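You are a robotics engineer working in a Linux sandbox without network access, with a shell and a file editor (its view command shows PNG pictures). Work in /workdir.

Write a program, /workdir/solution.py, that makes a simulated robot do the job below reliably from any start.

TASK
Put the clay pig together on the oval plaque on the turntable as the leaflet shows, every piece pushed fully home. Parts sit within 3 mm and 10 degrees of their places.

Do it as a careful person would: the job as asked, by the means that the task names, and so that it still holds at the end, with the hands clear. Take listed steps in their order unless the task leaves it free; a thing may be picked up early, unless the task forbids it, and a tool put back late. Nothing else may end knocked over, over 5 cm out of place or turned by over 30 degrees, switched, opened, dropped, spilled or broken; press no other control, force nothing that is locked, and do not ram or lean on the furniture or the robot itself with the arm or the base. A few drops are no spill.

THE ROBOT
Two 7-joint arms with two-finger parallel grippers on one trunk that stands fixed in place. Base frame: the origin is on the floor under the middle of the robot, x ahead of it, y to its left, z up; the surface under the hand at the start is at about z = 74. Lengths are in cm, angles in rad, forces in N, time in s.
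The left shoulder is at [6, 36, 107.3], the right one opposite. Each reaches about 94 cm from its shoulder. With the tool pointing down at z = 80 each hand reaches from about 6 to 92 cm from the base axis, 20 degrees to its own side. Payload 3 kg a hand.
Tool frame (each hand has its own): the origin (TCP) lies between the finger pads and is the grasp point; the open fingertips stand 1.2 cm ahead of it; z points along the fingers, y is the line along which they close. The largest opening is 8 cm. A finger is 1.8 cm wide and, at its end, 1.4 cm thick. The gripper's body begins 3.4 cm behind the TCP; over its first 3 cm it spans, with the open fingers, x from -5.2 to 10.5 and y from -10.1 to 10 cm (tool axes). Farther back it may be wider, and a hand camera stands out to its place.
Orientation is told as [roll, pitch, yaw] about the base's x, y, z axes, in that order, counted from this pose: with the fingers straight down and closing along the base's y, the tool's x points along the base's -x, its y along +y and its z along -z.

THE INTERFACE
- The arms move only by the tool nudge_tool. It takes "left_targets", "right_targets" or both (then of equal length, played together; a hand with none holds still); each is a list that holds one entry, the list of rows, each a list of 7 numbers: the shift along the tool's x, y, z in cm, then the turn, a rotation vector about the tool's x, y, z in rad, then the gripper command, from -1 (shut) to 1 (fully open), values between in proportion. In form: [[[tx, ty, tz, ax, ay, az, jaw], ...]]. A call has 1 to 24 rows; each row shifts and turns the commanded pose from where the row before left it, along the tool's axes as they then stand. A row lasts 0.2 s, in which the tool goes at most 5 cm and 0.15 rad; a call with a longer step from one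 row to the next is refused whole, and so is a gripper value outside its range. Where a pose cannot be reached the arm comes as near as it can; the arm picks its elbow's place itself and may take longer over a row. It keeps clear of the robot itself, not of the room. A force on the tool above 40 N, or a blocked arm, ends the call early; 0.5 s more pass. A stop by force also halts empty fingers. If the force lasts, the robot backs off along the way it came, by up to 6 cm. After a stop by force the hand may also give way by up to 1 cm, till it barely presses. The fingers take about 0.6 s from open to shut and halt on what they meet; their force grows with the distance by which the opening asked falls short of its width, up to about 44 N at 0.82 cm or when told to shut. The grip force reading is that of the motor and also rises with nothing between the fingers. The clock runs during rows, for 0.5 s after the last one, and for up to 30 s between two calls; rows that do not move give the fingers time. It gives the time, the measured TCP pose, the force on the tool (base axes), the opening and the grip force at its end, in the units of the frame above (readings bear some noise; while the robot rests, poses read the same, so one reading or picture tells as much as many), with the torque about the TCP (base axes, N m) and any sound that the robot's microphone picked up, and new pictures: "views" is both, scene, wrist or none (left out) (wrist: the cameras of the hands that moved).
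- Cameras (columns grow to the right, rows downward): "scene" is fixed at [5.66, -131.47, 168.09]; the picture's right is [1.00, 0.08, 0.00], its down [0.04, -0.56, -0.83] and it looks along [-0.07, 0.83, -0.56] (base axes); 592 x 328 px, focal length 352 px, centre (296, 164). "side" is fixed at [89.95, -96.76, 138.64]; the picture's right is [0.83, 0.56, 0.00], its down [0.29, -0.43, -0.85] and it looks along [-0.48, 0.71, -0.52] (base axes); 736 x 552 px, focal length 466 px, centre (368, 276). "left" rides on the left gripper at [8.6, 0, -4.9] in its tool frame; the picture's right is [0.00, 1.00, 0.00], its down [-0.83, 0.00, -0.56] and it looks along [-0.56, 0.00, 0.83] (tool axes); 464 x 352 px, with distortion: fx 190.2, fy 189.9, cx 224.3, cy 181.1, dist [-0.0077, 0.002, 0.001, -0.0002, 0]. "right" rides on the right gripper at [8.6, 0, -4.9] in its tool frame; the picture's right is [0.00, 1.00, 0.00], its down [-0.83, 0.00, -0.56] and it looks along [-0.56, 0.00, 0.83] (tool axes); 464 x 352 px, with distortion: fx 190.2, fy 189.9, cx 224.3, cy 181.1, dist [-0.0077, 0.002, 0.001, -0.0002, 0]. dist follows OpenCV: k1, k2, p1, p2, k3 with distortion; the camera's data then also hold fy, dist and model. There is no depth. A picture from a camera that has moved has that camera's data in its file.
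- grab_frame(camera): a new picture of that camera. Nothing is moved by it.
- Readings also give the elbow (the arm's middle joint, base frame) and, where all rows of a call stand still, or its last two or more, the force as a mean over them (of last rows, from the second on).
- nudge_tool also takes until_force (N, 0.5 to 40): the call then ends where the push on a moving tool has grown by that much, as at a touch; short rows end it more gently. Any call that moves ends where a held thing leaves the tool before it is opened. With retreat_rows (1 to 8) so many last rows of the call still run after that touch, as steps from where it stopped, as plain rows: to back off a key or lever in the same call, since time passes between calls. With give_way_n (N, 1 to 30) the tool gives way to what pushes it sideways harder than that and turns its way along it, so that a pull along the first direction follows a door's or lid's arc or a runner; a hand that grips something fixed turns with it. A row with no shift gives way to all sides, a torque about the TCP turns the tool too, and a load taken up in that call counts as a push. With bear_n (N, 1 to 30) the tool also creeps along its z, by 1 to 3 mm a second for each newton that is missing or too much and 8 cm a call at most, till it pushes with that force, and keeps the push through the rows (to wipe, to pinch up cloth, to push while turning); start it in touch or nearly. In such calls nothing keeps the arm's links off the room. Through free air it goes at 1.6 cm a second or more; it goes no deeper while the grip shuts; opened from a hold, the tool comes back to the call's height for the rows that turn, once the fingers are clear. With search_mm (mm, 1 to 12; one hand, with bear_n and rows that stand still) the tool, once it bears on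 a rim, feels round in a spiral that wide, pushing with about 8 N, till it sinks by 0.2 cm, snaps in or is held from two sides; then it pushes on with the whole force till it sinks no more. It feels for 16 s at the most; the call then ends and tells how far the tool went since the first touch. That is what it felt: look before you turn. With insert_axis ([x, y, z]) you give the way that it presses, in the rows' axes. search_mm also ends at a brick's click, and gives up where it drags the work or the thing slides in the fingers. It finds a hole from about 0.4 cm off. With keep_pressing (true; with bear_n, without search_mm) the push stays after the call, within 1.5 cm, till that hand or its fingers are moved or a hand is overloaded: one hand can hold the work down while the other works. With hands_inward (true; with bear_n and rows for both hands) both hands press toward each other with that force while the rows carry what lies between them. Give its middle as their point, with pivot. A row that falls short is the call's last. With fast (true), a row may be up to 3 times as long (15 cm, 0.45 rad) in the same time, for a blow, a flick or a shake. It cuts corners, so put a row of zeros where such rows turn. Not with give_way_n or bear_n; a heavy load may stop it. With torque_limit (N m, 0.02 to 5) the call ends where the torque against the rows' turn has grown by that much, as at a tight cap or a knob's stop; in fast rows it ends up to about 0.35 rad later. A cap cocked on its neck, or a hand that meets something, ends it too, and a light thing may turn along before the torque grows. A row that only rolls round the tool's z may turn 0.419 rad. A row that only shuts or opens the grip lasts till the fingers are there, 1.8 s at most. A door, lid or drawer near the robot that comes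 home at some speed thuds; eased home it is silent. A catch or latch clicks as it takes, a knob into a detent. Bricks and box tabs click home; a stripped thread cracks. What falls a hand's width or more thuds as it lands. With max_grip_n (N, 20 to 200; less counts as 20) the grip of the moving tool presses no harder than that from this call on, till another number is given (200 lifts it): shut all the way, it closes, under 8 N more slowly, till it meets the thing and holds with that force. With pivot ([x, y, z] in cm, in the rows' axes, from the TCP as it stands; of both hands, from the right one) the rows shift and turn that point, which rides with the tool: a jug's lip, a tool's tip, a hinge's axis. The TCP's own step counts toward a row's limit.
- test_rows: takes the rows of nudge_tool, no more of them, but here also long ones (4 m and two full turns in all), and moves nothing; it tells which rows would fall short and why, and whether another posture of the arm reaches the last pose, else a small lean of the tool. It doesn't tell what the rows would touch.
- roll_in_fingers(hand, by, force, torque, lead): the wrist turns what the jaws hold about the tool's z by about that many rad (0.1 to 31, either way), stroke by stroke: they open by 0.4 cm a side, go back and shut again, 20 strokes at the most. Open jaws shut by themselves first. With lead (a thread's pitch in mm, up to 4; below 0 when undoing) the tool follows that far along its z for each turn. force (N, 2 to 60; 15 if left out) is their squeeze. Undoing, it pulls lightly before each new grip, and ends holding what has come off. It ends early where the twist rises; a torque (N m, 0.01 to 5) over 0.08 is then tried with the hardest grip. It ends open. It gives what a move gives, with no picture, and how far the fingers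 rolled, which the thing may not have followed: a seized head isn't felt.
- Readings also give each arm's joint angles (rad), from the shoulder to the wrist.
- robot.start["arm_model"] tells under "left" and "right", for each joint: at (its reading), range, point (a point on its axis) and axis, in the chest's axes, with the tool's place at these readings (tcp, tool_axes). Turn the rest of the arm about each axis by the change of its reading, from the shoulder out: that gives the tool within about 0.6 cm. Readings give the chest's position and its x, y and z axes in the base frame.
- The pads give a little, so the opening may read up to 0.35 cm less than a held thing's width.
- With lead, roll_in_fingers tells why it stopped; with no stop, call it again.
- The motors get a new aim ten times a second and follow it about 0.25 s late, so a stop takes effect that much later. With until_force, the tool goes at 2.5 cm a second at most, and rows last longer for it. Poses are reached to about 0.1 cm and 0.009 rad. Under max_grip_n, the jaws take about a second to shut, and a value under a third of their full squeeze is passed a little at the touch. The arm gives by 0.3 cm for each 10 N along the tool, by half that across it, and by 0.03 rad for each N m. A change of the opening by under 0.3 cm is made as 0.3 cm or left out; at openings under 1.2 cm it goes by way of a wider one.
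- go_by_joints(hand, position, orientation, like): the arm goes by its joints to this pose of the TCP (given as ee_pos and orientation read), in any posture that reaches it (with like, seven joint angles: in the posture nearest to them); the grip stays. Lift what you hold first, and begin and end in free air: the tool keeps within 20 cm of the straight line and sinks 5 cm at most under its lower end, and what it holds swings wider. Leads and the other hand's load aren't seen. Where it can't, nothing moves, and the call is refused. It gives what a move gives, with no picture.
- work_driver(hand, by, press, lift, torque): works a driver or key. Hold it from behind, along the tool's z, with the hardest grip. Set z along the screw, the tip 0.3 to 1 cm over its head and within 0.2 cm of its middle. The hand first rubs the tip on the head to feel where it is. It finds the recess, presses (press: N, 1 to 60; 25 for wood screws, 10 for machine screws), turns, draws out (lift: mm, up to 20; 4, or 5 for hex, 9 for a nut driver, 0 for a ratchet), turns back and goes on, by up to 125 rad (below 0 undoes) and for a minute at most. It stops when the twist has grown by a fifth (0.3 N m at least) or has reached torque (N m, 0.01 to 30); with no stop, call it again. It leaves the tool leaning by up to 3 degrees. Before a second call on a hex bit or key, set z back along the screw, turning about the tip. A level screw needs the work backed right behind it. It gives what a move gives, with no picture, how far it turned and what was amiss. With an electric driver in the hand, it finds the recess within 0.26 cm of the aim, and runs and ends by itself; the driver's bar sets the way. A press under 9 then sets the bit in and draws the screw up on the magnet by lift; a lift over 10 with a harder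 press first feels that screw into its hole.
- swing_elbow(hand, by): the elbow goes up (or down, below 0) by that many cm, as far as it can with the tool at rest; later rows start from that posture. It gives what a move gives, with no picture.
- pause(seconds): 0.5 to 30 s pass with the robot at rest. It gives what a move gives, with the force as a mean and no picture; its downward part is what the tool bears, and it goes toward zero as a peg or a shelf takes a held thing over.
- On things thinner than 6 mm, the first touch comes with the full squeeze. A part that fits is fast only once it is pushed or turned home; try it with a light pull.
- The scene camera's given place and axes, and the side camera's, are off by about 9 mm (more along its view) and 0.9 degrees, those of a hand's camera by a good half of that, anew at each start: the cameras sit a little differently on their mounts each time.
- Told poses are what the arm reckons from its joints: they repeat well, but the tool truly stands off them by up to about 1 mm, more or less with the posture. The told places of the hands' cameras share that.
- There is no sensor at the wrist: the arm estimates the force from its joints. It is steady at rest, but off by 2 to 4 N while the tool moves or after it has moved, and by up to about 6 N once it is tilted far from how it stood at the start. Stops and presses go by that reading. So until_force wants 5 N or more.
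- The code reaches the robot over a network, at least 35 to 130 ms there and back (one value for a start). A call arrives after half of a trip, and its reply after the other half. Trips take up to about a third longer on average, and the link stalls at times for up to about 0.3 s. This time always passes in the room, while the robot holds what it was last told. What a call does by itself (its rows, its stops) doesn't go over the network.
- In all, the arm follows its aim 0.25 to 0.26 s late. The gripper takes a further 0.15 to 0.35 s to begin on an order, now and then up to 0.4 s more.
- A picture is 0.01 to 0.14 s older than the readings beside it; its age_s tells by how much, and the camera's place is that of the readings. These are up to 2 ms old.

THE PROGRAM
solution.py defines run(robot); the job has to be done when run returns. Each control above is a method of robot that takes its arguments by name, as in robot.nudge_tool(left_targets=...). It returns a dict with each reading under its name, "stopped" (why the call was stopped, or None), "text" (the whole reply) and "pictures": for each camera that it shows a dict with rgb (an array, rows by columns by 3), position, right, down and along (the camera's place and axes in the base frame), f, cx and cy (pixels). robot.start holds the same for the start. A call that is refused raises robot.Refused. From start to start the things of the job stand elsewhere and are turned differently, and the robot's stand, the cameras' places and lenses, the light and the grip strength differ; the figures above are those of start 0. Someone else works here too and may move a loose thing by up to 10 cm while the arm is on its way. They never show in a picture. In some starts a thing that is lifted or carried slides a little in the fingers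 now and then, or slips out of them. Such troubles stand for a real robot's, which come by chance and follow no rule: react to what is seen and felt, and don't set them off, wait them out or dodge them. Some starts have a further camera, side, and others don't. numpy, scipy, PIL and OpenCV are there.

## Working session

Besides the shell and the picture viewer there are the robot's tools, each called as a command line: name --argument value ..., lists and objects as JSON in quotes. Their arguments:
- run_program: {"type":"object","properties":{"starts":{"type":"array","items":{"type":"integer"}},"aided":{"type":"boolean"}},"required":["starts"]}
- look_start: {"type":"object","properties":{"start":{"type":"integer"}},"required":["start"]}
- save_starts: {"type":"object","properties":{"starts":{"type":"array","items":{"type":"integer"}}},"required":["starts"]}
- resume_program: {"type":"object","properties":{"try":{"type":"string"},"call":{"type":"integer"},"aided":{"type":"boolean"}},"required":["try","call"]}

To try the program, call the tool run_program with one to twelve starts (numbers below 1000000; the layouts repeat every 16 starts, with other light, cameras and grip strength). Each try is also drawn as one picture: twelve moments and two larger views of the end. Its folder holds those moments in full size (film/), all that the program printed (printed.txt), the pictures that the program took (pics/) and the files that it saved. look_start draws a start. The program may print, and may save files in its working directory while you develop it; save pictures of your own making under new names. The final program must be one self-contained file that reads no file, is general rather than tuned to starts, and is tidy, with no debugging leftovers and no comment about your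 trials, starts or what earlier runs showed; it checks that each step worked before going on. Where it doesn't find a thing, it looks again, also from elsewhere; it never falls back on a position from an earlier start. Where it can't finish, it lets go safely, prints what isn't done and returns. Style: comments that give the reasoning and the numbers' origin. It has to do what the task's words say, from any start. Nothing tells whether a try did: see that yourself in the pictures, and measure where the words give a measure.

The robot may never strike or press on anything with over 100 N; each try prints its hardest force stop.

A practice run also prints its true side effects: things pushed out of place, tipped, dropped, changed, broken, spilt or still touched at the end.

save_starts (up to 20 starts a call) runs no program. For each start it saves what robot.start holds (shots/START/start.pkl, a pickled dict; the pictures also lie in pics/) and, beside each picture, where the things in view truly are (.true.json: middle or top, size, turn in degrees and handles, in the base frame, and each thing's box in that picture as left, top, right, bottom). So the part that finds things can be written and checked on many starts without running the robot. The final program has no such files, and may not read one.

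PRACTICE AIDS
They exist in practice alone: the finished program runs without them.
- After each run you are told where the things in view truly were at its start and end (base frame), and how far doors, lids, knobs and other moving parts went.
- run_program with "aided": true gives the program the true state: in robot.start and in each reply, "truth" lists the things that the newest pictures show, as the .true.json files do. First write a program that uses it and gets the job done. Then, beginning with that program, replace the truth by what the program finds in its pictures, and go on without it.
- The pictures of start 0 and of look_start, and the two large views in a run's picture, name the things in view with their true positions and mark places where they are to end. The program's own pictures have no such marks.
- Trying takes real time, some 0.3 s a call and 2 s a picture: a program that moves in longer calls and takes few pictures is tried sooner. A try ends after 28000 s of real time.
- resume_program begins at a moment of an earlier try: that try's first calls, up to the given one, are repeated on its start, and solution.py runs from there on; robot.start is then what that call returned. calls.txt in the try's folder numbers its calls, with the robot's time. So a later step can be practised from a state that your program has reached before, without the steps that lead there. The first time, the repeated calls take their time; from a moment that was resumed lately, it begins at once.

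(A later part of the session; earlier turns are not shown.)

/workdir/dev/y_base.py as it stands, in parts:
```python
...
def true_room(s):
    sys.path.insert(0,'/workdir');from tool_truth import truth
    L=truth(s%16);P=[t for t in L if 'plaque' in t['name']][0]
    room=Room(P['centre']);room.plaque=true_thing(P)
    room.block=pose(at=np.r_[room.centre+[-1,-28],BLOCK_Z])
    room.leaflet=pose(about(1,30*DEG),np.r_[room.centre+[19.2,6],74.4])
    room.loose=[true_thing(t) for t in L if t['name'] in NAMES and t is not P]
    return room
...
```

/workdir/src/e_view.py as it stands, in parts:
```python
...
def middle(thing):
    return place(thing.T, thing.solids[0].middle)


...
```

```bash
cd /workdir; cat src/g_rig.py src/h_plan.py
```

```text
# ----------------------------------------------------------------------------------------------
# Moving the arms
# ----------------------------------------------------------------------------------------------
MOST_ROWS, MOST_TURN = 24, 0.12     # of a call and of a row; the interface allows 0.15 rad
WIDEST = 8.0


class Setback(Exception):
    """A step did not go as planned; the job takes stock and tries again."""


def other(hand):
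    return HANDS[hand == "left"]


class Rig:
    """The two arms: their readings, their commanded poses and ways that touch nothing."""

    def __init__(self, robot):
        self.robot, self.read = robot, robot.start
        self.arms = {hand: Arm(hand, robot.start) for hand in HANDS}
        self.aim = {hand: self.tool(hand) for hand in HANDS}        # rows count from here
        self.opening = {hand: WIDEST for hand in HANDS}             # as last asked for
        self.load = {hand: None for hand in HANDS}                  # a thing, posed in the tool's frame
        self.room = None

    def tool(self, hand):
        return pose(Rotation.from_euler("xyz", self.read[hand + "_orientation"]).as_matrix() @ TOOL_DOWN,
                    self.read[hand + "_ee_pos"])

    def joints(self, hand):
        return np.array(self.read[hand + "_joint angles"])

    def gap(self, hand):
        return self.read[hand + "_finger_gap"]

    def force(self, hand):
        return np.array(self.read.get(hand + "_mean force", self.read[hand + "_force"]))

    def apart(self, hand, q, gap, other_q=None, other_gap=None):
        """For each of the postures q how far the arm stays from the other arm."""
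        arm, second = self.arms[hand], self.arms[other(hand)]
        other_q = self.joints(other(hand)) if other_q is None else other_q
        other_gap = self.gap(other(hand)) if other_gap is None else other_gap
        mine, theirs = arm_balls(arm, q), arm_balls(second, other_q)
        to_tool, their_tool = inverse(arm.tool(q)), second.tool(other_q)
        return np.minimum.reduce([
            (np.linalg.norm(mine[:, :, None] - theirs, axis=-1) - BALL_RADII[:, None] - BALL_RADII).min((1, 2)),
            (outside_gripper(place(to_tool, theirs), gap) - BALL_RADII).min(1),
            (outside_gripper(place(inverse(their_tool), mine), other_gap) - BALL_RADII).min(1),
            outside_gripper(place(to_tool @ their_tool, gripper_skin(other_gap)), gap).min(1),
            outside_gripper(place(inverse(to_tool @ their_tool), gripper_skin(gap)), other_gap).min(1)])

    def arm_clearance(self, hand, q):
        """How far the arm's links stay from the room, and its forearm from its own gripper."""
        arm = self.arms[hand]
        balls = arm_balls(arm, q)
        own = outside_gripper(place(inverse(arm.tool(q)), balls[:, :8]), WIDEST) - BALL_RADII[:8]
        return np.minimum(self.room.ball_clearance(balls, BALL_RADII), own.min(1) + 1)

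    def clearance(self, hand, q):
        tools, load = self.arms[hand].tool(q), self.load[hand]
        out = np.minimum.reduce([self.room.clearance(tools, self.gap(hand)), self.arm_clearance(hand, q) + 1,
                                 self.apart(hand, q, self.gap(hand))])
        if load is not None:
            out = np.minimum(out, self.room.ball_clearance(place(tools @ load.T, skin(load)[::5]), 0))
        return out

    def postures(self, hand, T, near=None):
        """The postures for a tool pose in which the arm is clear of the room, best first."""
        arm = self.arms[hand]
        q = arm.postures(T)
        near = self.joints(hand) if near is None else near
        q = q[np.argsort(arm.awkwardness(q) + 0.04 * np.sum((q - near) ** 2, 1))]
        return q[self.arm_clearance(hand, q) > 0] if len(q) else q

    def way(self, hand, goal):
        """Postures on a free way to the goal, straight in the joints between them; None without one.
        The ways that are tried lead by poses drawn back from, or lifted over, the two ends."""
        arm, start = self.arms[hand], self.joints(hand)
        least = min(1.8, self.clearance(hand, np.array([start, goal])).min() - 0.25)

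        def free(a, b):
            travel = np.linalg.norm(np.diff(arm.tool(np.linspace(a, b, 9))[:, :3, 3], axis=0), axis=1).sum()
            q = np.linspace(a, b, int((travel + 14 * np.abs(b - a).max()) / 2.0) + 3)[1:-1]
            need = np.where(np.minimum(np.arange(len(q)), np.arange(len(q))[::-1]) < 2, least, max(least, 1.0))
            return all(np.all(self.clearance(hand, q[i::4]) > need[i::4]) for i in range(min(4, len(q))))

        if free(start, goal):
            return [goal]
        nodes = [start, goal]
        for end in (start, goal):
            T = arm.tool(end)
            for by in (8 * EZ - 4 * T[:3, 2], (108 - T[2, 3]) * EZ, 14 * EZ + 12 * arm.side * EY - 8 * EX):
                q = arm.postures(shifted(T, by))
                nodes += list(q[np.argsort(np.sum((q - end) ** 2, 1))[:1]])
        for roll in (start[6], goal[6]):
            nodes.append(np.r_[0, -0.35, 0, 2.25, 0, 1.2, roll])
        nodes = np.array(nodes)
        cost = np.abs(nodes[:, None] - nodes).max(-1) + 0.5
        cost[0, 1] = cost[1, 0] = np.inf
        checked = set()
        while True:
            length, before = shortest_path(cost, indices=0, return_predecessors=True)
            if np.isinf(length[1]):
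                return None
            chain = [1]
            while chain[0]:
                chain.insert(0, before[chain[0]])
            for i, j in zip(chain, chain[1:]):
                if (i, j) not in checked and not free(nodes[i], nodes[j]):
                    cost[i, j] = cost[j, i] = np.inf
                    break
                checked.add((i, j))
            else:
                return list(nodes[chain[1:]])

    def go(self, hand, T, q=None):
        """Takes the tool to the pose T by a free way, in the posture q or else the best one."""
        arm = self.arms[hand]
        if q is None:
            choice = self.postures(hand, T)
            choice = choice[self.apart(hand, choice, self.gap(hand)) > 0.5] if len(choice) else choice
            if not len(choice):
                raise Setback("a pose is out of reach")
            q = choice[0]
        way = self.way(hand, q)
        if way is None:
            raise Setback("there is no free way")
        for node in way:
            start = self.joints(hand)
            # In hops, so that the robot has no cause to choose a way of its own.
            for hop in np.linspace(start, node, int(np.abs(node - start).max() / 1.6) + 2)[1:]:
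                self.hop(hand, T if np.allclose(hop, q) else arm.tool(hop), hop)

    def hop(self, hand, T, q):
        angles = Rotation.from_matrix(T[:3, :3] @ TOOL_DOWN).as_euler("xyz")
        try:
            self.read = self.robot.go_by_joints(hand=hand, position=T[:3, 3].tolist(),
                                                orientation=angles.tolist(), like=q.tolist())
        except self.robot.Refused as refusal:
            raise Setback(f"the robot refused a move: {refusal}")
        self.aim[hand] = self.tool(hand) if self.read["stopped"] else T
        if self.read["stopped"]:
            raise Setback(self.read["stopped"])

    def play(self, hand, rows, end, **options):
        """One call of rows, after which the commanded pose is end unless the call was stopped."""
        rows = np.c_[rows, np.full(len(rows), self.opening[hand] / 4 - 1)]
        self.read = self.robot.nudge_tool(**{hand + "_targets": [rows.tolist()]}, **options)
        self.aim[hand] = self.tool(hand) if self.read["stopped"] or "bear_n" in options else end
        return not self.read["stopped"]

    def glide(self, hand, *poses, pace=2.5, **options):
        """Straight moves through the poses, pace cm to a row. Tells whether they ran to their end."""
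        run = [self.aim[hand]]
        for T in poses:
            count = max(np.linalg.norm(T[:3, 3] - run[-1][:3, 3]) / pace, turn_between(run[-1], T) / MOST_TURN)
            run += list(blend(run[-1], T, np.linspace(0, 1, int(count) + 2)[1:]))
        for i in range(0, len(run) - 1, MOST_ROWS):
            some = np.array(run[i:i + MOST_ROWS + 1])
            steps = inverse(some[:-1]) @ some[1:]
            if not self.play(hand, np.c_[steps[:, :3, 3], turn_vector(steps[:, :3, :3])], some[-1], **options):
                return False
        return True

    def stand(self, hand, rows=1, **options):
        return self.play(hand, np.zeros((rows, 6)), self.aim[hand], **options)

    def jaws(self, hand, opening, **options):
        self.opening[hand] = float(np.clip(opening, 0, WIDEST))
        self.stand(hand, **options)


# ----------------------------------------------------------------------------------------------
# Choosing grips
# ----------------------------------------------------------------------------------------------
PAD_MIDDLE = 0.35           # along the tool's z: a pad runs from 0.5 cm behind the TCP to the tip
SLACKS = (1.6, 0.7)         # how much wider than a part the fingers open: with room, and without
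LET_GO = 0.8                # and how much wider to let go of it


@dataclass
class Reach:
    """A tool pose, the pose from which a straight move leads there, and the posture at that one."""
    T: np.ndarray
    entry: np.ndarray
    q: np.ndarray
    opening: float
    run: np.ndarray         # the postures on the way in
    cost: float


def grip_table(kind):
    """Ways to grip a part. The fingers close across its axis. A style is the tool's lean against
    that axis and the spot on the pads that meets the waist; each style goes round the axis.
    Returns the tool's poses in the part's frame [style, azimuth], the width at each azimuth and
    a cost that grows as the contact nears the pad's edge."""
    size = KINDS[kind]
    if kind in ("ear", "trotter"):                      # an oval turns unless it is gripped square
        azimuths = np.arange(4) * 90 * DEG
    else:
        azimuths = np.arange(36) * 10 * DEG
    leans = np.arange(-172.5, 181, 7.5) * DEG
    if kind in ("body", "head"):
        leans = leans[np.abs(leans) < 61 * DEG]
    spots = [(0, PAD_MIDDLE), (0, 0.62), (0, 0.8), (0.3, 0.62), (-0.3, 0.62), (0.52, 0.82), (-0.52, 0.82)]
    lean, u, w = np.array([(a, *spot) for a in leans for spot in spots]).T
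    rot = about(2, azimuths + np.pi / 2) @ TOOL_DOWN @ about(1, lean)[:, None]
    tools = pose(rot, size.waist * EZ - (rot @ np.c_[u, 0 * u, w][:, None, :, None])[..., 0])
    widths = np.hypot(size.width * np.cos(azimuths), size.depth * np.sin(azimuths))
    edge = np.minimum(0.9 - np.abs(u), 1.2 - w)
    cost = 4 * (0.85 - edge) + 0.5 * np.abs(lean) + np.abs(u)
    return tools, widths, cost[:, None] + (widths > size.width + 0.1) * 2.0


def tightness(clearance):
    """The cost of passing that near to something."""
    return np.where(clearance > 0.05, 4 * np.exp(-np.maximum(clearance, 0) / 0.35), np.inf)


def clearances(room, tools, gaps, but=()):
    """Room.clearance for a table of poses with an opening to each column."""
    out = np.zeros(tools.shape[:2])
    for gap in np.unique(gaps.round(2)):
        columns = gaps.round(2) == gap
        some = tools[:, columns].reshape(-1, 4, 4)
        rough = room.distance(place(some, gripper_skin(gap)[::23])).min(1)
        rough[rough > 0] = room.clearance(some[rough > 0], gap, but, floor=0)
        out[:, columns] = rough.reshape(len(tools), -1)
    return out


def posture_costs(arm, tools, wanted):
    """How awkward the best posture is for each of the wanted poses; infinite for the rest."""
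    out = np.full(wanted.shape, np.inf)
    for index in zip(*np.nonzero(wanted)):
        q = arm.postures(tools[index], 40)
        if len(q):
            out[index] = arm.awkwardness(q).min()
    return out


def find_reach(rig, hand, T, ways, opening, but=(), avoid=None):
    """The best way in to the pose T, of the given shifts from it; None if none is free. The arm
    also keeps away from the other arm's postures in avoid, given as (postures, opening)."""
    arm, shares = rig.arms[hand], np.array([1, 0.7, 0.4, 0.2, 0])[:, None]
    lines = [pose(T[:3, :3], T[:3, 3] + shares * by) for by in ways]
    room = np.array([rig.room.clearance(line, opening, but) for line in lines])
    costs = tightness(room).mean(1) + tightness(room[:, 0] - 0.6)
    for i in np.argsort(costs)[:np.isfinite(costs).sum()]:
        choice = rig.postures(hand, lines[i][0])
        for q in choice[::max(1, len(choice) // 8)][:5]:
            run = arm.follow(q, lines[i])
            if run is None or rig.arm_clearance(hand, run).min() <= 0:
                continue
            if avoid is None or all(rig.apart(hand, run[::2], opening, p, avoid[1]).min() > 0.8 for p in avoid[0]):
                return Reach(T, lines[i][0], q, opening, run, costs[i] + arm.awkwardness(run).max())
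    return None


def ways_from_table(T):
    back = -T[:3, 2]
    return [5.5 * EZ, 5.5 * back, 5.5 * unit(EZ + back)]


@dataclass
class Plan:
    hand: str
    part: Thing
    pick: Reach
    seat: Reach
    goal: np.ndarray        # the part's pose at the end, of those that look alike
    cost: float


def plan_move(rig, part, goal, stroke, hands=HANDS):
    """The cheapest way to pick the part up and set it down at the goal with one grip, or None."""
    size, room = KINDS[part.kind], rig.room
    grips, widths, grip_cost = grip_table(part.kind)
    picks, seats = part.T @ grips, goal @ grips
    seat_cost = tightness(clearances(room, seats, widths + LET_GO, [part]))
    by_slack = np.array([tightness(clearances(room, picks, widths + slack, [part])) + 0.8 * i
                         for i, slack in enumerate(SLACKS)])
    pick_cost = by_slack.min(0) + grip_cost
    # From one azimuth at the pick, the part's symmetry leads to these at the seat.
    count = len(widths)
    offsets = np.arange(0, count, count // (size.turns or count))
    partners = (np.arange(count)[:, None] + offsets) % count
    seat_wanted = np.isfinite(seat_cost) & np.isfinite(pick_cost)[:, partners].any(2)
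    pick_wanted = np.isfinite(pick_cost) & np.isfinite(seat_cost)[:, partners].any(2)
    options = []
    for hand in hands:
        first = pick_cost + posture_costs(rig.arms[hand], picks, pick_wanted)
        second = seat_cost + posture_costs(rig.arms[hand], seats, seat_wanted)
        total = first[:, :, None] + second[:, partners]
        options += [(total[s, a, k], hand, s, a, partners[a, k]) for s, a, k in np.argwhere(np.isfinite(total))]
    best, picked, seated = None, {}, {}
    for rough, hand, s, a, b in sorted(options):
        if best is not None and (rough > best.cost or len(picked) + len(seated) > 40):
            break
        if (hand, s, a) not in picked:
            opening = min(WIDEST, widths[a] + SLACKS[by_slack[:, s, a].argmin()])
            picked[hand, s, a] = find_reach(rig, hand, picks[s, a], ways_from_table(picks[s, a]), opening, [part])
        if picked[hand, s, a] and (hand, s, b) not in seated:
            seated[hand, s, b] = find_reach(rig, hand, seats[s, b], [(stroke + 2.5) * goal[:3, 2]],
                                            widths[b] + LET_GO, [part])
        pick, seat = picked[hand, s, a], seated.get((hand, s, b))
        if pick and seat:
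            cost = max(rough, pick.cost + seat.cost + pick_cost[s, a] + seat_cost[s, b])
            if best is None or cost < best.cost:
                best = Plan(hand, part, pick, seat, seats[s, b] @ inverse(grips[s, a]), cost)
    return best
```

```bash
cd /workdir; cat dev/y_base.py dev/e9.py dev/fake.py dev/shapefit.py dev/plan_all.py tool_truth.py build_x fakerun lastlog; ls runs runs/013_start0 runs/013_start0/pics shots/0 shots/0/pics
```

```text
import sys,pickle,time,json
class Tee:
    def __init__(s): s.f=open('log.txt','w',buffering=1)
    def write(s,t): s.f.write(t)
    def flush(s): pass
np.set_printoptions(precision=2,suppress=True,linewidth=170)
def dirn(az,el): return np.array([np.cos(el*DEG)*np.cos(az*DEG),np.cos(el*DEG)*np.sin(az*DEG),np.sin(el*DEG)])
NAMES={'clay apple':'apple','clay arm':'arm','clay collar':'collar','clay ear':'ear','clay pig body':'body','clay pig head':'head','clay snout':'snout','clay trotter':'trotter','curly clay tail':'tail','pointed clay hat':'hat','oval clay plaque':'plaque'}
def true_thing(t):
    k=NAMES[t['name']];R=about(2,t['yaw']*DEG)@about(0,t['tilt']*DEG)
    zc=t['size'][2]/2-(1.2 if k in('arm','ear','snout','tail','hat') else 0)
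    return thing_at(k,pose(R,np.array(t['centre'])-R[:,2]*zc))
def true_room(s):
    sys.path.insert(0,'/workdir');from tool_truth import truth
    L=truth(s%16);P=[t for t in L if 'plaque' in t['name']][0]
    room=Room(P['centre']);room.plaque=true_thing(P)
    room.block=pose(at=np.r_[room.centre+[-1,-28],BLOCK_Z])
    room.leaflet=pose(about(1,30*DEG),np.r_[room.centre+[19.2,6],74.4])
    room.loose=[true_thing(t) for t in L if t['name'] in NAMES and t is not P]
    return room
class Wrap:
    "logs calls"
    def __init__(s,r):
        s.r=r;s.Refused=r.Refused;s.n=0
        s.start=dict(r.start)
        if 'arm_model' not in s.start:
            S=pickle.load(open('/workdir/shots/0/start.pkl','rb'));s.start['arm_model']=S['arm_model'];s.start['chest position']=S['chest position']
    def __getattr__(s,name):
        def f(**k):
            s.n+=1;t=time.time();r=getattr(s.r,name)(**k)
            h=k.get('hand') or k.get('camera') or ('left' if 'left_targets' in k else 'right')
            if name in('nudge_tool','go_by_joints','pause'):
                rows=np.array(k[h+'_targets'][0]) if name=='nudge_tool' else None
                d='' if rows is None else f"{len(rows)}r {rows[:,:3].sum(0)} j{rows[-1,6]*4+4:.1f} "+str({a:(np.round(b,2).tolist() if a=='insert_axis' else b) for a,b in k.items() if 'targets' not in a} or '')
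                extra=[l for l in r['text'].split('\n') if l and not l.startswith(('t:','left','right','chest','stops so','truth'))]
                print(f"#{s.n} {r['t']:6.1f} {h[0]} {name[:5]} {d} -> {r[h+'_ee_pos']} F{r.get(h+'_mean force',r[h+'_force'])} M{r[h+'_moment']} g{r[h+'_finger_gap']}/{r[h+'_gripper_force']}",' | '.join(extra)[:330])
            return r
        return f
def grasp(kind,psi,phi,u=0,w=0.3,h=None):
    R=about(2,(psi+90)*DEG)@TOOL_DOWN@about(1,phi*DEG)
    return pose(R,np.array([0,0,KINDS[kind].waist if h is None else h])-R@np.array([u,0,w]))
class X(Rig):
    def __init__(s,robot,start):
        sys.stdout=Tee();Rig.__init__(s,Wrap(robot));s.room=true_room(start);s.log=[]
        for h in HANDS:
            if s.gap(h)<7.5: s.opening[h]=0 if s.read[h+'_gripper_force']>15 else s.gap(h)
    def shot(s,h,tag=''):
        r=s.robot.grab_frame(camera=h)
        s.log.append(dict(tag=tag,hand=h,pic=r['pictures'][h],read={k:v for k,v in s.read.items() if k not in('pictures','text')},truth=r.get('truth')))
        pickle.dump(s.log,open('log.pkl','wb'));return r
    def true(s,h,*names):
        out=[]
        for t in s.shot(h,'true').get('truth') or []:
            if any(n in t['name'] for n in names) and (np.hypot(*(np.array(t['centre'][:2])-s.room.centre))<10 or t['centre'][2]>81):
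                print('   TRUE',t['name'],t['centre'],t.get('yaw'),t.get('tilt'),t.get('now',''));out.append(t)
                if 'plaque' in t['name']: s.room.plaque=true_thing(t)
        return out
    def best(s,h,tools,gap,but=(),back=None,bonus=0):
        "index of the best reachable pose"
        c=s.room.clearance(tools,gap,but);c=np.minimum(c,s.room.clearance(tools@pose(at=[0,0,-3]),gap,but)+.2)
        res=[]
        for i in np.flatnonzero(c>0):
            q=s.postures(h,tools[i])
            if len(q): q=q[s.apart(h,q,gap)>0.5]
            if len(q): res.append((s.arms[h].awkwardness(q[0])-4*min(c[i],1)-np.broadcast_to(bonus,c.shape)[i],i,q[0]))
        res.sort(key=lambda a:a[0]);print('best',res[0][:2],'clear',c[res[0][1]],res[0][2],'of',len(res))
        return res[0][1:]
    def near_q(s,h,T,q):
        Q=s.arms[h].postures(T);return Q[np.sum((Q-q)**2,1).argmin()]
    def pick(s,h,part,psis,phi,u=0,w=.3,hh=None,slack=1.5,**kw):
        k=KINDS[part.kind];Gs=np.array([grasp(part.kind,p,phi,u,w,hh) for p in psis])
        gap=min(8,k.width+slack);i,q=s.best(h,part.T@Gs,gap)
        T=part.T@Gs[i];s.jaws(h,gap);pre=T@pose(at=[0,0,-5])
        s.go(h,pre,s.near_q(h,pre,q));s.glide(h,T,pace=1.5);s.shot(h,'open');s.jaws(h,0,**kw);s.shot(h,'shut')
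        s.room.loose.remove(part);s.load[h]=thing_at(part.kind,inverse(Gs[i]))
        s.glide(h,shifted(T,8*EZ));s.true(h,part.kind);return psis[i]
    def over(s,h,goals,off=.5):
        L=s.load[h];k=KINDS[L.kind];Ts=np.array(goals)@inverse(L.T)
        i,q=s.best(h,Ts,k.width+.5);T=Ts[i];n=goals[i][:3,2]
        pre=shifted(T,n*(k.stroke+3));s.go(h,pre,s.near_q(h,pre,q));s.glide(h,shifted(T,n*(k.stroke+off)),pace=1)
        return T,n
    def depth(s,h,T,n):
        d=s.tool(h)[:3,3]-T[:3,3];print(f'      above home {d@n:.2f} lateral {d-n*(d@n)} push {s.force(h)@n:.1f}')
    def release(s,h,goal,by=[0,0,-5]):
        L=s.load[h];s.aim[h]=s.aim[h];s.jaws(h,s.gap(h)+1.0);s.load[h]=None;s.room.built.append(thing_at(L.kind,goal))
        s.glide(h,s.aim[h]@pose(at=by));s.true(h,L.kind,'plaque')
    def part(s,kind,i=0): return [t for t in s.room.loose if t.kind==kind][i]
    def park(s,h): s.go(h,pose(TOOL_DOWN,[38,36*s.arms[h].side,108]))
    def fetch(s,step,hands=HANDS,part=None,**kw):
        kind,goal=STEPS[step];goal=s.room.plaque.T@goal
        plans=[p for p in [plan_move(s,p,goal,KINDS[kind].stroke,hands) for p in ([part] if part else s.room.loose) if p.kind==kind] if p]
        p=min(plans,key=lambda p:p.cost);h=p.hand;G=inverse(p.part.T)@p.pick.T
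        print('==',kind,h,'phi',np.degrees(np.arctan2(G[2,0],-G[2,2])).round())
        if np.abs(s.tool(other(h))[1,3])<33: s.park(other(h))
        s.jaws(h,p.pick.opening);s.go(h,p.pick.entry,p.pick.q);s.glide(h,p.pick.T,pace=1.5);s.shot(h,'open');s.jaws(h,0,**kw);s.shot(h,'shut')
        s.room.loose.remove(p.part);s.load[h]=thing_at(kind,inverse(G));s.glide(h,p.pick.entry,shifted(p.pick.entry,4*EZ));s.true(h,kind)
        return p
    def bring(s,p,off=.4):
        h=p.hand;n=p.goal[:3,2];s.go(h,p.seat.entry,p.seat.q);s.glide(h,shifted(p.seat.T,n*(KINDS[p.part.kind].stroke+off)),pace=1)
        s.true(h,p.part.kind,'plaque');s.depth(h,p.seat.T,n);return h,p.seat.T,n
    def creep(s,h,T,n,ds,limit=12):
        for d in ds:
            ok=s.glide(h,shifted(T,n*d),pace=.15,until_force=limit);s.depth(h,T,n)
            if not ok: break
    def bear(s,h,T,n,f,rows=10,**kw):
        s.stand(h,rows,bear_n=f,insert_axis=(-n@s.aim[h][:3,:3]).tolist(),**kw);s.depth(h,T,n)
SURVEY=[(-13,35,0,15),(9,35,-45,25),(-2,26,-90,10),(7,12,-75,28),(-15,11,-20,8)]
def run(robot):
    import os
    s=int(os.getcwd().split('start')[-1]) if 'start' in os.getcwd() else 2
    x=X(robot,s);P=x.room.centre;t0=time.time()
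    x.room.leaflet=pose(about(1,30*DEG),np.r_[P+[18,3],74.4])
    for h,side in(('left',1),('right',-1)):
        if h=='left': x.park('right')
        else: x.park('left')
        for cx,cy,yaw,back in SURVEY:
            R=about(2,side*yaw*DEG)@about(1,back*DEG)@TOOL_DOWN
            try: x.go(h,pose(R,np.r_[P+[cx,side*cy],97]-R@[8.6,0,-4.9]));x.shot(h,'survey')
            except Setback as e: print('setback',e,cx,cy)
    print('real',time.time()-t0,time.strftime('%X'))
"kinematic stand-in for the robot (no pictures, no contact)"
class Fake:
    class Refused(Exception): pass
    def __init__(s,start):
        s.start=pickle.load(open(f'/workdir/shots/{start}/start.pkl','rb'));s.arm={h:Arm(h,s.start) for h in HANDS}
        s.q={h:np.array(s.start[h+'_joint angles']) for h in HANDS};s.g={h:8. for h in HANDS};s.t=0;s.width=lambda h:0
    def reply(s,stopped=None):
        r=dict(stopped=stopped,text='',t=s.t,pictures={h:None for h in HANDS})
        for h in HANDS:
            T=s.arm[h].tool(s.q[h]);r[h+'_ee_pos']=T[:3,3].round(2).tolist();r[h+'_orientation']=Rotation.from_matrix(T[:3,:3]@TOOL_DOWN).as_euler('xyz').tolist()
            r[h+'_joint angles']=s.q[h].tolist();r[h+'_finger_gap']=s.g[h];r[h+'_gripper_force']=0;r[h+'_force']=[0,0,0];r[h+'_moment']=[0,0,0]
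        return r
    def go_by_joints(s,hand,position,orientation,like):
        s.t+=1+np.abs(s.q[hand]-like).max()*2.5;s.q[hand]=np.array(like);return s.reply()
    def nudge_tool(s,**k):
        for h in HANDS:
            if h+'_targets' in k:
                T=s.arm[h].tool(s.q[h]);P=[]
                for r in k[h+'_targets'][0]: T=T@pose(turn(r[3:6]),r[:3]);P.append(T);s.t+=.2
                Q=s.arm[h].follow(s.q[h],P)
                if Q is None: return s.reply('fell short')
                s.q[h]=Q[-1];s.g[h]=max(r[6]*4+4,s.width(h))
        s.t+=.5;return s.reply()
    def grab_frame(s,camera): return s.reply()
    def pause(s,seconds): return s.reply()
import pickle,sys,glob
for f in['a_maths','c_solid','e_view']: exec(open(f'/workdir/src/{f}.py').read())
np.set_printoptions(precision=3,suppress=True,linewidth=170)
def M(v): return pose(turn(v[3:6]),v[:3])
def overlay(view,things,half,X,n=260,extra=()):
    c=view.project(np.array([X],float))[0];r=half*view.focal[0]/place(inverse(view.T),np.array(X,float))[2]*1.15;k=n/2/r
    A=np.array([[k,0,n/2-k*c[0]],[0,k,n/2-k*c[1]]])
    im=cv2.warpAffine(np.clip(view.rgb[:,:,::-1],0,255).astype(np.uint8),A,(n,n),flags=cv2.INTER_CUBIC)
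    for t in things:
        p,nn,col=outline(view,t,[o for o in list(things)+list(extra) if o is not t])
        for u in (view.project(p,t.T)@A[:,:2].T+A[:,2]) if len(p) else []: cv2.circle(im,tuple((u*8).round().astype(int)),7,(0,255,0),-1,cv2.LINE_AA,3)
    return im
def sheet(ims,cols,name='/workdir/v/a.png'):
    ims=list(ims)
    while len(ims)%cols: ims.append(ims[0]*0)
    cv2.imwrite(name,np.vstack([np.hstack(ims[i:i+cols]) for i in range(0,len(ims),cols)]))
def dowel(p): return Solid(lathe([(-p[0],p[1]-p[2]),(-p[0]+p[3],p[1]),(0,p[1])],sides=16),'wood')
def prof(z,r,top=None,**k): return lathe(list(zip(z,r)),rings=2*len(z)-1,**k)
DW=[1.2,.27,.12,.17]
def b_arm(p): return [Solid(prof([0,.7,1.5,2.1,p[6]-.35,p[6]-.1,p[6]],[*p[:6],.03]),'clay'),dowel(p[7:11])]
def b_ear(p): return [Solid(prof([0,.4,.9,1.5,2.1,p[6]],p[:6],stretch=p[7]),'clay'),dowel(DW)]
def b_hat(p): return [Solid(prof([0,.5,1.1,1.7,2.4],p[:5]),'red'),Solid(ball([0,0,p[5]],p[6]),'white'),dowel(DW)]
def b_snout(p): return [Solid(prof([0,p[3]/2,p[3]],p[:3]),'clay'),dowel(DW)]+[mark(pose(at=[s*p[4],0,p[3]]),p[5],p[6]) for s in(1,-1)]
def b_trot(p): return [Solid(prof([0,.4,.9,1.4,p[6]-.3,p[6]-.08,p[6]],[*p[:6],.03],stretch=p[7]),'clay'),mark(pose(about(0,np.pi)),p[8])]
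def b_apple(p): return [Solid(prof([0,.4,1.0,1.6,p[6]-.35,p[6]-.08,p[6]],[*p[:6],.05]),'red'),Solid(ball([0,0,p[7]],[p[8],p[8],p[9]]),'dark')]
def b_collar(p): return [Solid(prof([0,p[3]/2,p[3]],p[:3]),'red'),mark(pose(at=[0,0,p[3]]),p[4])]
def b_body(p):
    F=[face_at([s*p[8],-p[9],p[10]],s*p[11]*50,p[12]*50) for s in(1,-1)];Tl=face_at([0,p[13],p[14]],180,p[15]*50)
    P=cut(prof([0,.6,1.4,2.3,3.3,4.4,p[7]],p[:7],sides=48),F)
    return [Solid(cut(P,[Tl]),'clay'),Solid(P[(P[:,2]>3.7)&(P[:,1]>0)],'clay'),mark(pose(about(2,np.pi/4),[0,0,p[7]]),p[17],sides=4)]+[mark(f,p[16]) for f in F+[Tl]]
def b_head(p):
    F=[face_at([s*p[8],0,p[9]],s*90,p[10]*50) for s in(1,-1)]+[face_at([0,-p[11],p[12]],0,p[13]*50),pose(at=[0,0,p[7]])]
    P=cut(prof([0,.5,1.2,2.1,3.1,4.0,p[7]],p[:7],sides=48),F)
    return [Solid(P,'clay')]+[mark(f,p[14]) for f in F]+[Solid(ball([s*p[15],-p[16],p[17]],p[18]),'dark') for s in(1,-1)]
def b_plaque(p):
    top=p[0]
    S=[Solid(lathe([(0,p[1]),(top-.35,p[1]),(top,p[1]-.3)],p[2],48),'white'),Solid(np.r_[box([-p[3],p[4]-p[3],top],[p[3],p[4]+p[3],10-p[5]]),box([-.17,p[4]-.17,9.9],[.17,p[4]+.17,10])],'wood')]
    for x,y in[(p[6],-p[7]),(-p[6],-p[7]),(p[8],-p[9])]: S.append(Solid(lathe([(top,p[10]),(p[11]-.17,p[10]),(p[11],p[10]-.12)],sides=16)+[x,y,0],'wood'))
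    return S
def support(solids,T,view,pts,nrm,uv,sid):
    "signed distance of the found edge points from the model outline"
    r=np.zeros(len(pts))
    for i,s in enumerate(solids):
        m=sid==i
        if m.any():
            q=view.project(s.points,T);h=cv2.convexHull(q.astype(np.float32),returnPoints=False).ravel();q=q[h]
            e=unit((np.roll(q,-1,0)-q)@[[0,-1],[1,0]])
            r[m]=(uv[m]@e.T-np.sum(e*q,1)).max(1)
    return r
def sfit(build,p0,insts,prior=.15,reaches=(5,3,2,2),cal=None):
    "insts: [T, free mask(6), views]"
    p=np.array(p0,float);prior=np.broadcast_to(prior,p.shape)
    for reach in reaches:
        S=build(p);obs=[]
        for k,(T,free,V) in enumerate(insts):
            for v in V:
                t=Thing('',S,T);pts,nrm,uv,w=match_edges(v,t,[],reach)
                if not len(pts): continue
                sid=np.argmin([np.abs((pts@s.planes[:,:3].T+s.planes[:,3]).max(1))+ (0 if s.colour!='clay' else .004) for s in S],0)
                obs.append((k,v,pts,nrm,uv,w,sid))
        def res(x):
            S=build(x[:len(p)]);d=x[len(p):].reshape(-1,6)
            Ts=[pose(turn(d[k,3:]*i[1][3:])@i[0][:3,:3],i[0][:3,3]+d[k,:3]*i[1][:3]) for k,i in enumerate(insts)]
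            res.T=Ts
            return np.concatenate([w*support(S,Ts[k],v,pts,nrm,uv,sid) for k,v,pts,nrm,uv,w,sid in obs]+[(x[:len(p)]-p0)/prior*.3,d.ravel()*.5])
        x0=np.r_[p,np.zeros(6*len(insts))]
        def jac(x):
            r=res(x);return np.array([(res(x+e*.004)-r)/.004 for e in np.eye(len(x))]).T
        s=optimize.least_squares(res,x0,jac,loss='cauchy',f_scale=reach/5,max_nfev=6,bounds=(x0-.4,x0+.4));r=res(s.x);p=s.x[:len(p)]
        for i,T in zip(insts,res.T): i[0]=T
    print(build.__name__,p,'mad',round(np.median(np.abs(r))*1.48,2),len(r))
    for i in insts: print('    ',i[0][:3,3],i[0][:3,2],round(np.degrees(np.arctan2(i[0][1,0],i[0][0,0])),1))
    return p
import glob,sys
for f in sorted(glob.glob('/workdir/src/[a-h]_*.py')): exec(open(f).read())
exec(open('/workdir/dev/y_base.py').read());exec(open('/workdir/dev/fake.py').read())
def desc(p):
    G=inverse(p.part.T)@p.pick.T;ax=G[2,:3];c=place(inverse(G),KINDS[p.part.kind].waist*EZ)
    el=lambda T:f"el{np.degrees(np.arcsin(-T[2,2])):3.0f} az{np.degrees(np.arctan2(T[1,2],T[0,2])):4.0f} cam{np.degrees(np.arctan2(T[1,0],T[0,0])):4.0f}"
    return f"{p.hand[0]} {p.cost:5.1f} phi {np.degrees(np.arctan2(ax[0],-ax[2])):4.0f} uw {c[0]:5.2f} {c[2]:4.2f} op {p.pick.opening:.1f} pick {el(p.pick.T)} {p.pick.cost:4.1f} seat {el(p.seat.T)} {p.seat.cost:4.1f}"
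if __name__=='__main__':
  for s in map(int,sys.argv[1:]):
    rig=Rig(Fake(s));room=rig.room=true_room(s);print('--',s)
    for kind,goal in STEPS:
        t=time.time();goal=room.plaque.T@goal;parts=[p for p in room.loose if p.kind==kind]
        if not parts: print(kind,'missing');continue
        plans=[p for p in [plan_move(rig,p,goal,KINDS[kind].stroke) for p in parts] if p]
        p=min(plans,key=lambda p:p.cost) if plans else None
        part=p.part if p else parts[0]
        print(f"{kind:8s}{time.time()-t:4.1f}s tilt {np.degrees(np.arccos(part.T[2,2])):3.0f}",desc(p) if p else f'NONE {part.T[:2,3]-room.centre}')
        room.loose.remove(part);room.built.append(thing_at(kind,goal))
import json,glob,sys
def truth(s):
    out={}
    for f in sorted(glob.glob(f'/workdir/shots/{s}/pics/*.true.json')):
        for t in json.load(open(f))['things']:
            out[(t['name'],tuple(t['centre']))]=t
    return [out[k] for k in sorted(out)]
if __name__=='__main__':
  for s in sys.argv[1:]:
    print('---',s)
    for t in truth(s):
        print(f"{t['name'][:22]:22s}",t['centre'],t.get('size'),t.get('yaw'),t.get('tilt'),t.get('foot_top_z'), t.get('now',''))
#!/bin/bash
cd /workdir; cat src/[a-h]_*.py dev/y_base.py dev/$1.py > solution.py
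#!/bin/bash
mkdir -p /tmp/fk; cd /tmp/fk; python3 -c "
exec(open('/workdir/solution.py').read());exec(open('/workdir/dev/fake.py').read())
try: run(Fake($1))
finally: sys.stdout=sys.__stdout__
"; cut -c1-150 log.txt | tail -${2:-30}
#!/bin/bash
d=$(ls -d /workdir/runs/* | sort | tail -1); cat $d/log.txt
runs:
002_start1
003_start0
004_start11
005_start0
006_start0
007_start0
008_start2
009_start2
010_start0
011_start0
012_start0
013_start0
013_start2
013_start4
013_start7

runs/013_start0:
calls.txt
film
film.png
log.pkl
log.txt
pics
printed.txt
solution.py

runs/013_start0/pics:
000_left.json
000_left.png
000_right.json
000_right.png
000_scene.json
000_scene.png
000_side.json
000_side.png
003_left.json
003_left.png
006_left.json
006_left.png
008_left.json
008_left.png
011_left.json
011_left.png
014_left.json
014_left.png
018_right.json
018_right.png
021_right.json
021_right.png
023_right.json
023_right.png
026_right.json
026_right.png
029_right.json
029_right.png

shots/0:
pics
start.pkl

shots/0/pics:
000_left.json
000_left.png
000_left.true.json
000_right.json
000_right.png
000_right.true.json
000_scene.json
000_scene.png
000_scene.true.json
000_side.json
000_side.png
000_side.true.json
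```

View /workdir/start0/pics/000_side.png

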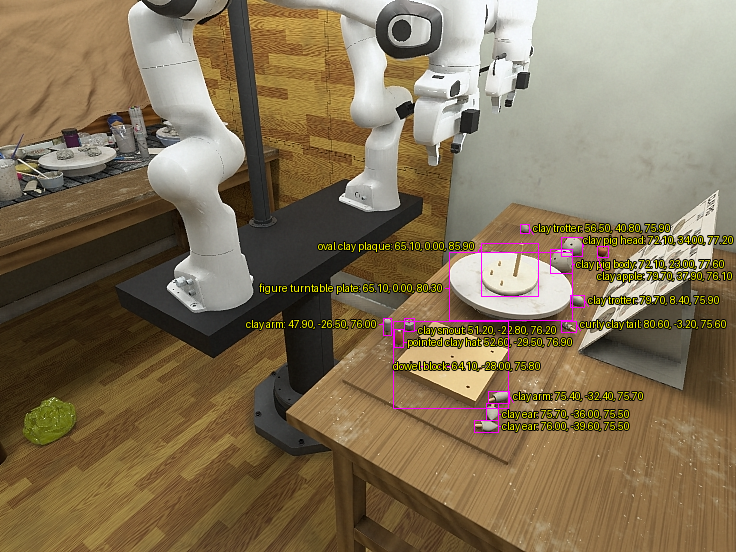

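```bash
cd /workdir; cat > dev/mont.py <<'EOF'
import sys,glob,cv2,numpy as np
fs=[f for a in sys.argv[2:] for f in sorted(glob.glob(a))]
cols=int(sys.argv[1]);ims=[cv2.resize(cv2.imread(f),(464,352)) for f in fs]
for im,f in zip(ims,fs): cv2.putText(im,f.split('/')[-1][:-4],(3,12),0,.45,(0,255,0),1)
while len(ims)%cols: ims.append(ims[0]*0)
cv2.imwrite('/workdir/v/a.png',np.vstack([np.hstack(ims[i:i+cols]) for i in range(0,len(ims),cols)]))
EOF
python3 dev/mont.py 4 'runs/013_start0/pics/*left.png' 'runs/013_start0/pics/*right.png'; cat runs/013_start0/log.txt | cut -c1-110
```

```text
#1    1.9 r go_by  -> [37.97, -36.04, 108.03] F[0.4, 1.4, 0.2] M[0.13, 0.11, 0.15] g8.01/0.1 
#2    4.0 l go_by  -> [59.1, 35.04, 90.07] F[-0.8, 0.4, -1.2] M[-0.13, 0.03, 0.22] g8.01/0.1 
#4    6.9 l go_by  -> [78.18, 30.93, 88.95] F[-1.5, 1.5, -0.9] M[-0.4, 0.06, 0.19] g8.01/0.1 
#6    9.8 l go_by  -> [63.14, 18.39, 90.68] F[-1.4, 1.6, -0.3] M[-0.24, -0.01, 0.16] g8.01/0.0 
#8   12.8 l go_by  -> [73.46, 6.89, 88.6] F[-0.3, 1.9, -2.5] M[-0.05, 0.27, 0.01] g8.01/0.1 
#10   15.6 l go_by  -> [57.97, 8.18, 102.86] F[-0.4, 1.2, -1.9] M[-0.12, 0.12, 0.22] g8.01/0.1 
#11   16.8 l go_by  -> [57.44, 8.26, 91.0] F[-2.0, 2.7, 1.1] M[-0.4, 0.02, 0.32] g8.01/0.1 
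#13   19.5 l go_by  -> [37.96, 36.08, 108.01] F[0.0, 2.4, -0.2] M[-0.21, 0.01, 0.05] g8.01/0.1 
#14   22.0 r go_by  -> [59.15, -35.0, 89.99] F[-1.7, 2.0, 0.2] M[0.0, -0.3, 0.22] g8.01/0.1 
#16   24.9 r go_by  -> [78.14, -30.92, 88.95] F[-0.9, 2.8, 0.3] M[-0.03, -0.22, 0.41] g8.01/0.0 
#18   27.7 r go_by  -> [63.12, -18.39, 90.71] F[1.6, 0.6, -0.3] M[0.11, 0.16, 0.12] g8.01/0.1 
#20   30.7 r go_by  -> [73.45, -6.89, 88.65] F[0.6, 1.7, -0.6] M[-0.14, -0.12, 0.2] g8.01/0.0 
#22   33.5 r go_by  -> [57.95, -8.19, 102.86] F[-0.5, 1.4, -0.5] M[0.04, -0.02, 0.2] g8.01/0.0 
#23   34.7 r go_by  -> [57.45, -8.38, 90.97] F[0.3, 2.1, 0.8] M[-0.02, 0.04, 0.18] g8.01/0.1 
real 37.279651165008545 08:08:31
```

View /workdir/v/a.png

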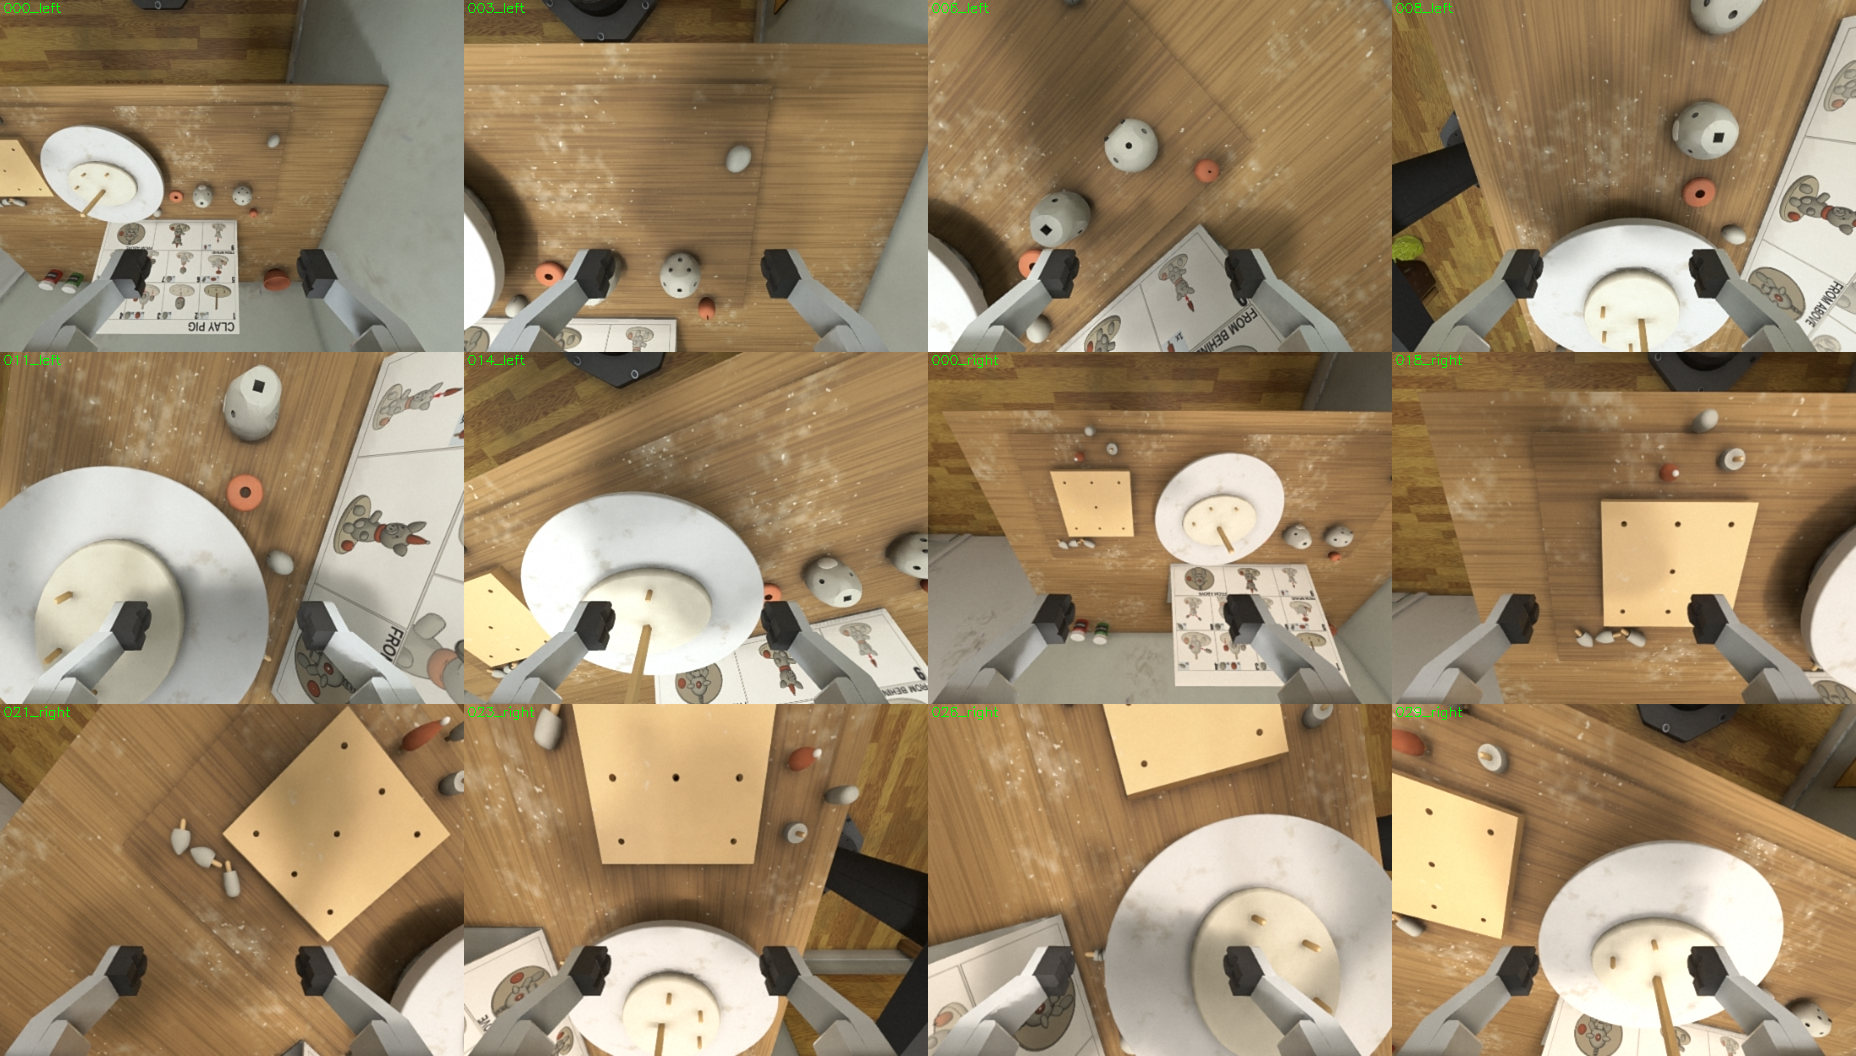

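```bash
cd /workdir; cat dev/layouts.py; cat > dev/lay2.py <<'EOF'
import glob,sys
for f in sorted(glob.glob('/workdir/src/[a-h]_*.py')): exec(open(f).read())
exec(open('/workdir/dev/y_base.py').read())
for s in range(16):
    room=true_room(s);o=[]
    for t in room.loose:
        if t.kind in('body','head'): continue
        m=middle(t);o.append(f"{t.kind[:3]}({m[0]-room.centre[0]:.0f},{m[1]-room.centre[1]:.0f}){np.degrees(np.arccos(t.T[2,2])):.0f}")
    print(s,room.centre.round(),' '.join(o))
EOF
python3 dev/lay2.py; python3 dev/layouts.py >/dev/null
```

```text
__name__='x';exec(open('/workdir/dev/plan_all.py').read())
ims=[];k=5.2
for s in range(16):
    room=true_room(s);im=np.full((int(48*k),int(98*k),3),255,np.uint8)
    uv=lambda p:((np.c_[49-(p[:,1]-room.centre[1]),24-(p[:,0]-room.centre[0])])*k*8).astype(np.int32)
    def poly(p,c,fill=False):
        h=cv2.convexHull(uv(p))
        (cv2.fillConvexPoly(im,h,c,cv2.LINE_AA,3) if fill else cv2.polylines(im,[h],True,c,1,cv2.LINE_AA,3))
    poly(box(np.r_[room.centre-BOARD_HALF,0],np.r_[room.centre+BOARD_HALF,0]),(180,180,180));poly(place(room.block,box([-8.5]*3,[8.5]*3)),(0,150,200));poly(lathe([(0,14)])+np.r_[room.centre,0],(0,0,0))
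    for t in room.loose:
        grips,w,gc=grip_table(t.kind)
        c=clearances(room,t.T@grips,w+.7,[t]).max()
        col=(0,0,255) if c<.05 else (0,160,255) if c<.15 else (90,90,90)
        for so in t.solids:
            if so.colour!='dark': poly(place(t.T,so.points),col,True)
        u=uv(t.T[None,:3,3])[0]//8;tilt=np.degrees(np.arccos(t.T[2,2]))
        cv2.putText(im,t.kind[:2]+('' if tilt<5 else f'{tilt:.0f}'),(u[0]+6,u[1]+4),0,.35,(255,0,0),1,cv2.LINE_AA)
    cv2.putText(im,str(s),(3,15),0,.5,(0,0,0),1);ims.append(im)
ims+=[ims[0]*0]*2
cv2.imwrite('/workdir/v/a.png',np.vstack([np.hstack(ims[i:i+3]) for i in range(0,18,3)]))
0 [65.  0.] app(15,38)0 arm(-17,-26)0 arm(11,-32)89 col(9,15)0 ear(11,-37)90 ear(11,-39)90 sno(-14,-23)180 tro(-9,41)0 tro(15,8)0 tai(15,-3)90 hat(-12,-30)0
1 [ 55. -10.] app(1,38)0 arm(-17,-20)0 arm(-17,-8)0 col(-14,29)0 ear(1,-42)90 ear(11,-22)90 sno(-11,-16)0 tro(-19,19)148 tro(-4,29)0 tai(11,-26)90 hat(11,-18)0
2 [ 60. -10.] app(-9,17)0 arm(-12,-37)89 arm(12,-31)89 col(-4,38)0 ear(-13,-34)90 ear(-11,-24)90 sno(-7,-43)0 tro(14,16)0 tro(20,27)180 tai(-15,-34)90 hat(10,-35)0
3 [ 60. -10.] app(-9,17)0 arm(1,-40)89 arm(2,-17)89 col(-8,39)0 ear(-14,-23)90 ear(13,-18)90 sno(-4,-42)0 tro(16,31)0 tro(22,15)90 tai(8,-39)90 hat(-12,-16)0
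4 [70.  5.] app(-15,14)0 arm(-11,-31)89 arm(15,-28)89 col(15,11)0 ear(-1,-42)90 ear(17,-20)0 sno(17,-4)0 tro(-7,32)0 tro(-5,27)0 tai(13,-32)90 hat(10,-22)0
5 [ 65. -10.] app(-0,25)0 arm(-11,-43)89 arm(3,-44)89 col(-8,35)0 ear(-11,-24)90 ear(10,-21)90 sno(-15,-16)0 tro(-14,14)0 tro(11,14)0 tai(12,-34)90 hat(-5,-40)0
6 [65. -5.] app(-15,37)0 arm(6,-43)89 arm(12,-20)89 col(-16,23)0 ear(-11,-32)90 ear(-0,-44)90 sno(4,-18)0 tro(-15,31)0 tro(-3,25)0 tai(-16,-18)90 hat(13,-32)0
7 [60.  5.] app(13,11)0 arm(-11,-21)89 arm(-11,-40)89 col(15,22)0 ear(9,-20)90 ear(10,-26)90 sno(4,-15)0 tro(-14,14)0 tro(-6,40)0 hat(-1,-18)0
8 [ 60. -10.] app(-12,20)0 arm(9,-25)89 arm(14,-30)89 col(7,44)0 ear(-8,-39)90 ear(-2,-40)90 sno(-1,-17)0 tro(-15,10)0 tro(-11,40)0 tai(-15,-21)90 hat(10,-17)0
9 [ 60. -10.] app(12,12)0 arm(-14,-31)89 arm(15,-23)89 col(-16,31)0 ear(-7,-16)90 ear(-1,-38)90 sno(-9,-41)180 tro(-17,19)31 tro(15,36)0 tai(-17,-30)0 hat(9,-29)0
10 [60. -5.] app(-7,16)0 arm(-1,-43)89 arm(14,-32)89 col(-6,43)0 ear(9,-20)90 ear(15,-24)90 sno(5,-42)0 tro(-13,20)0 tro(7,16)0 tai(13,-35)90 hat(16,-16)0
11 [55.  0.] app(-13,19)0 arm(-11,-38)89 arm(4,-42)89 col(15,28)0 ear(9,-17)90 ear(16,-8)90 sno(13,-13)0 tro(-7,18)0 tro(13,40)0 tai(8,-23)90 hat(-13,-17)0
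12 [65. -5.] app(15,19)0 arm(-0,-43)89 arm(11,-37)89 col(-13,37)0 ear(-17,-26)0 ear(-12,-38)90 sno(17,-22)0 tro(-14,25)0 tro(14,24)0 tai(-13,-19)90 hat(-14,-32)0
13 [ 55. -10.] app(14,14)0 arm(-11,-40)89 arm(11,-38)89 col(-12,19)0 ear(-16,-21)90 ear(-4,-41)79 sno(-7,-40)160 tro(-11,34)0 tro(-9,27)0 tai(-16,-25)90 hat(-13,-29)106
14 [65.  0.] app(-2,37)0 arm(-14,-28)89 arm(10,-29)89 col(-15,22)0 ear(-12,-24)90 ear(15,-6)90 sno(-15,-35)0 tro(-6,24)0 tro(-0,28)0 tai(14,-33)90 hat(-13,-19)106
15 [60.  5.] app(-9,14)0 arm(-13,-35)89 arm(1,-39)89 col(-17,8)23 ear(11,-42)90 ear(12,-23)90 sno(-13,-22)0 tro(-11,35)0 tro(7,15)0 tai(-5,-40)90 hat(11,-26)106
```

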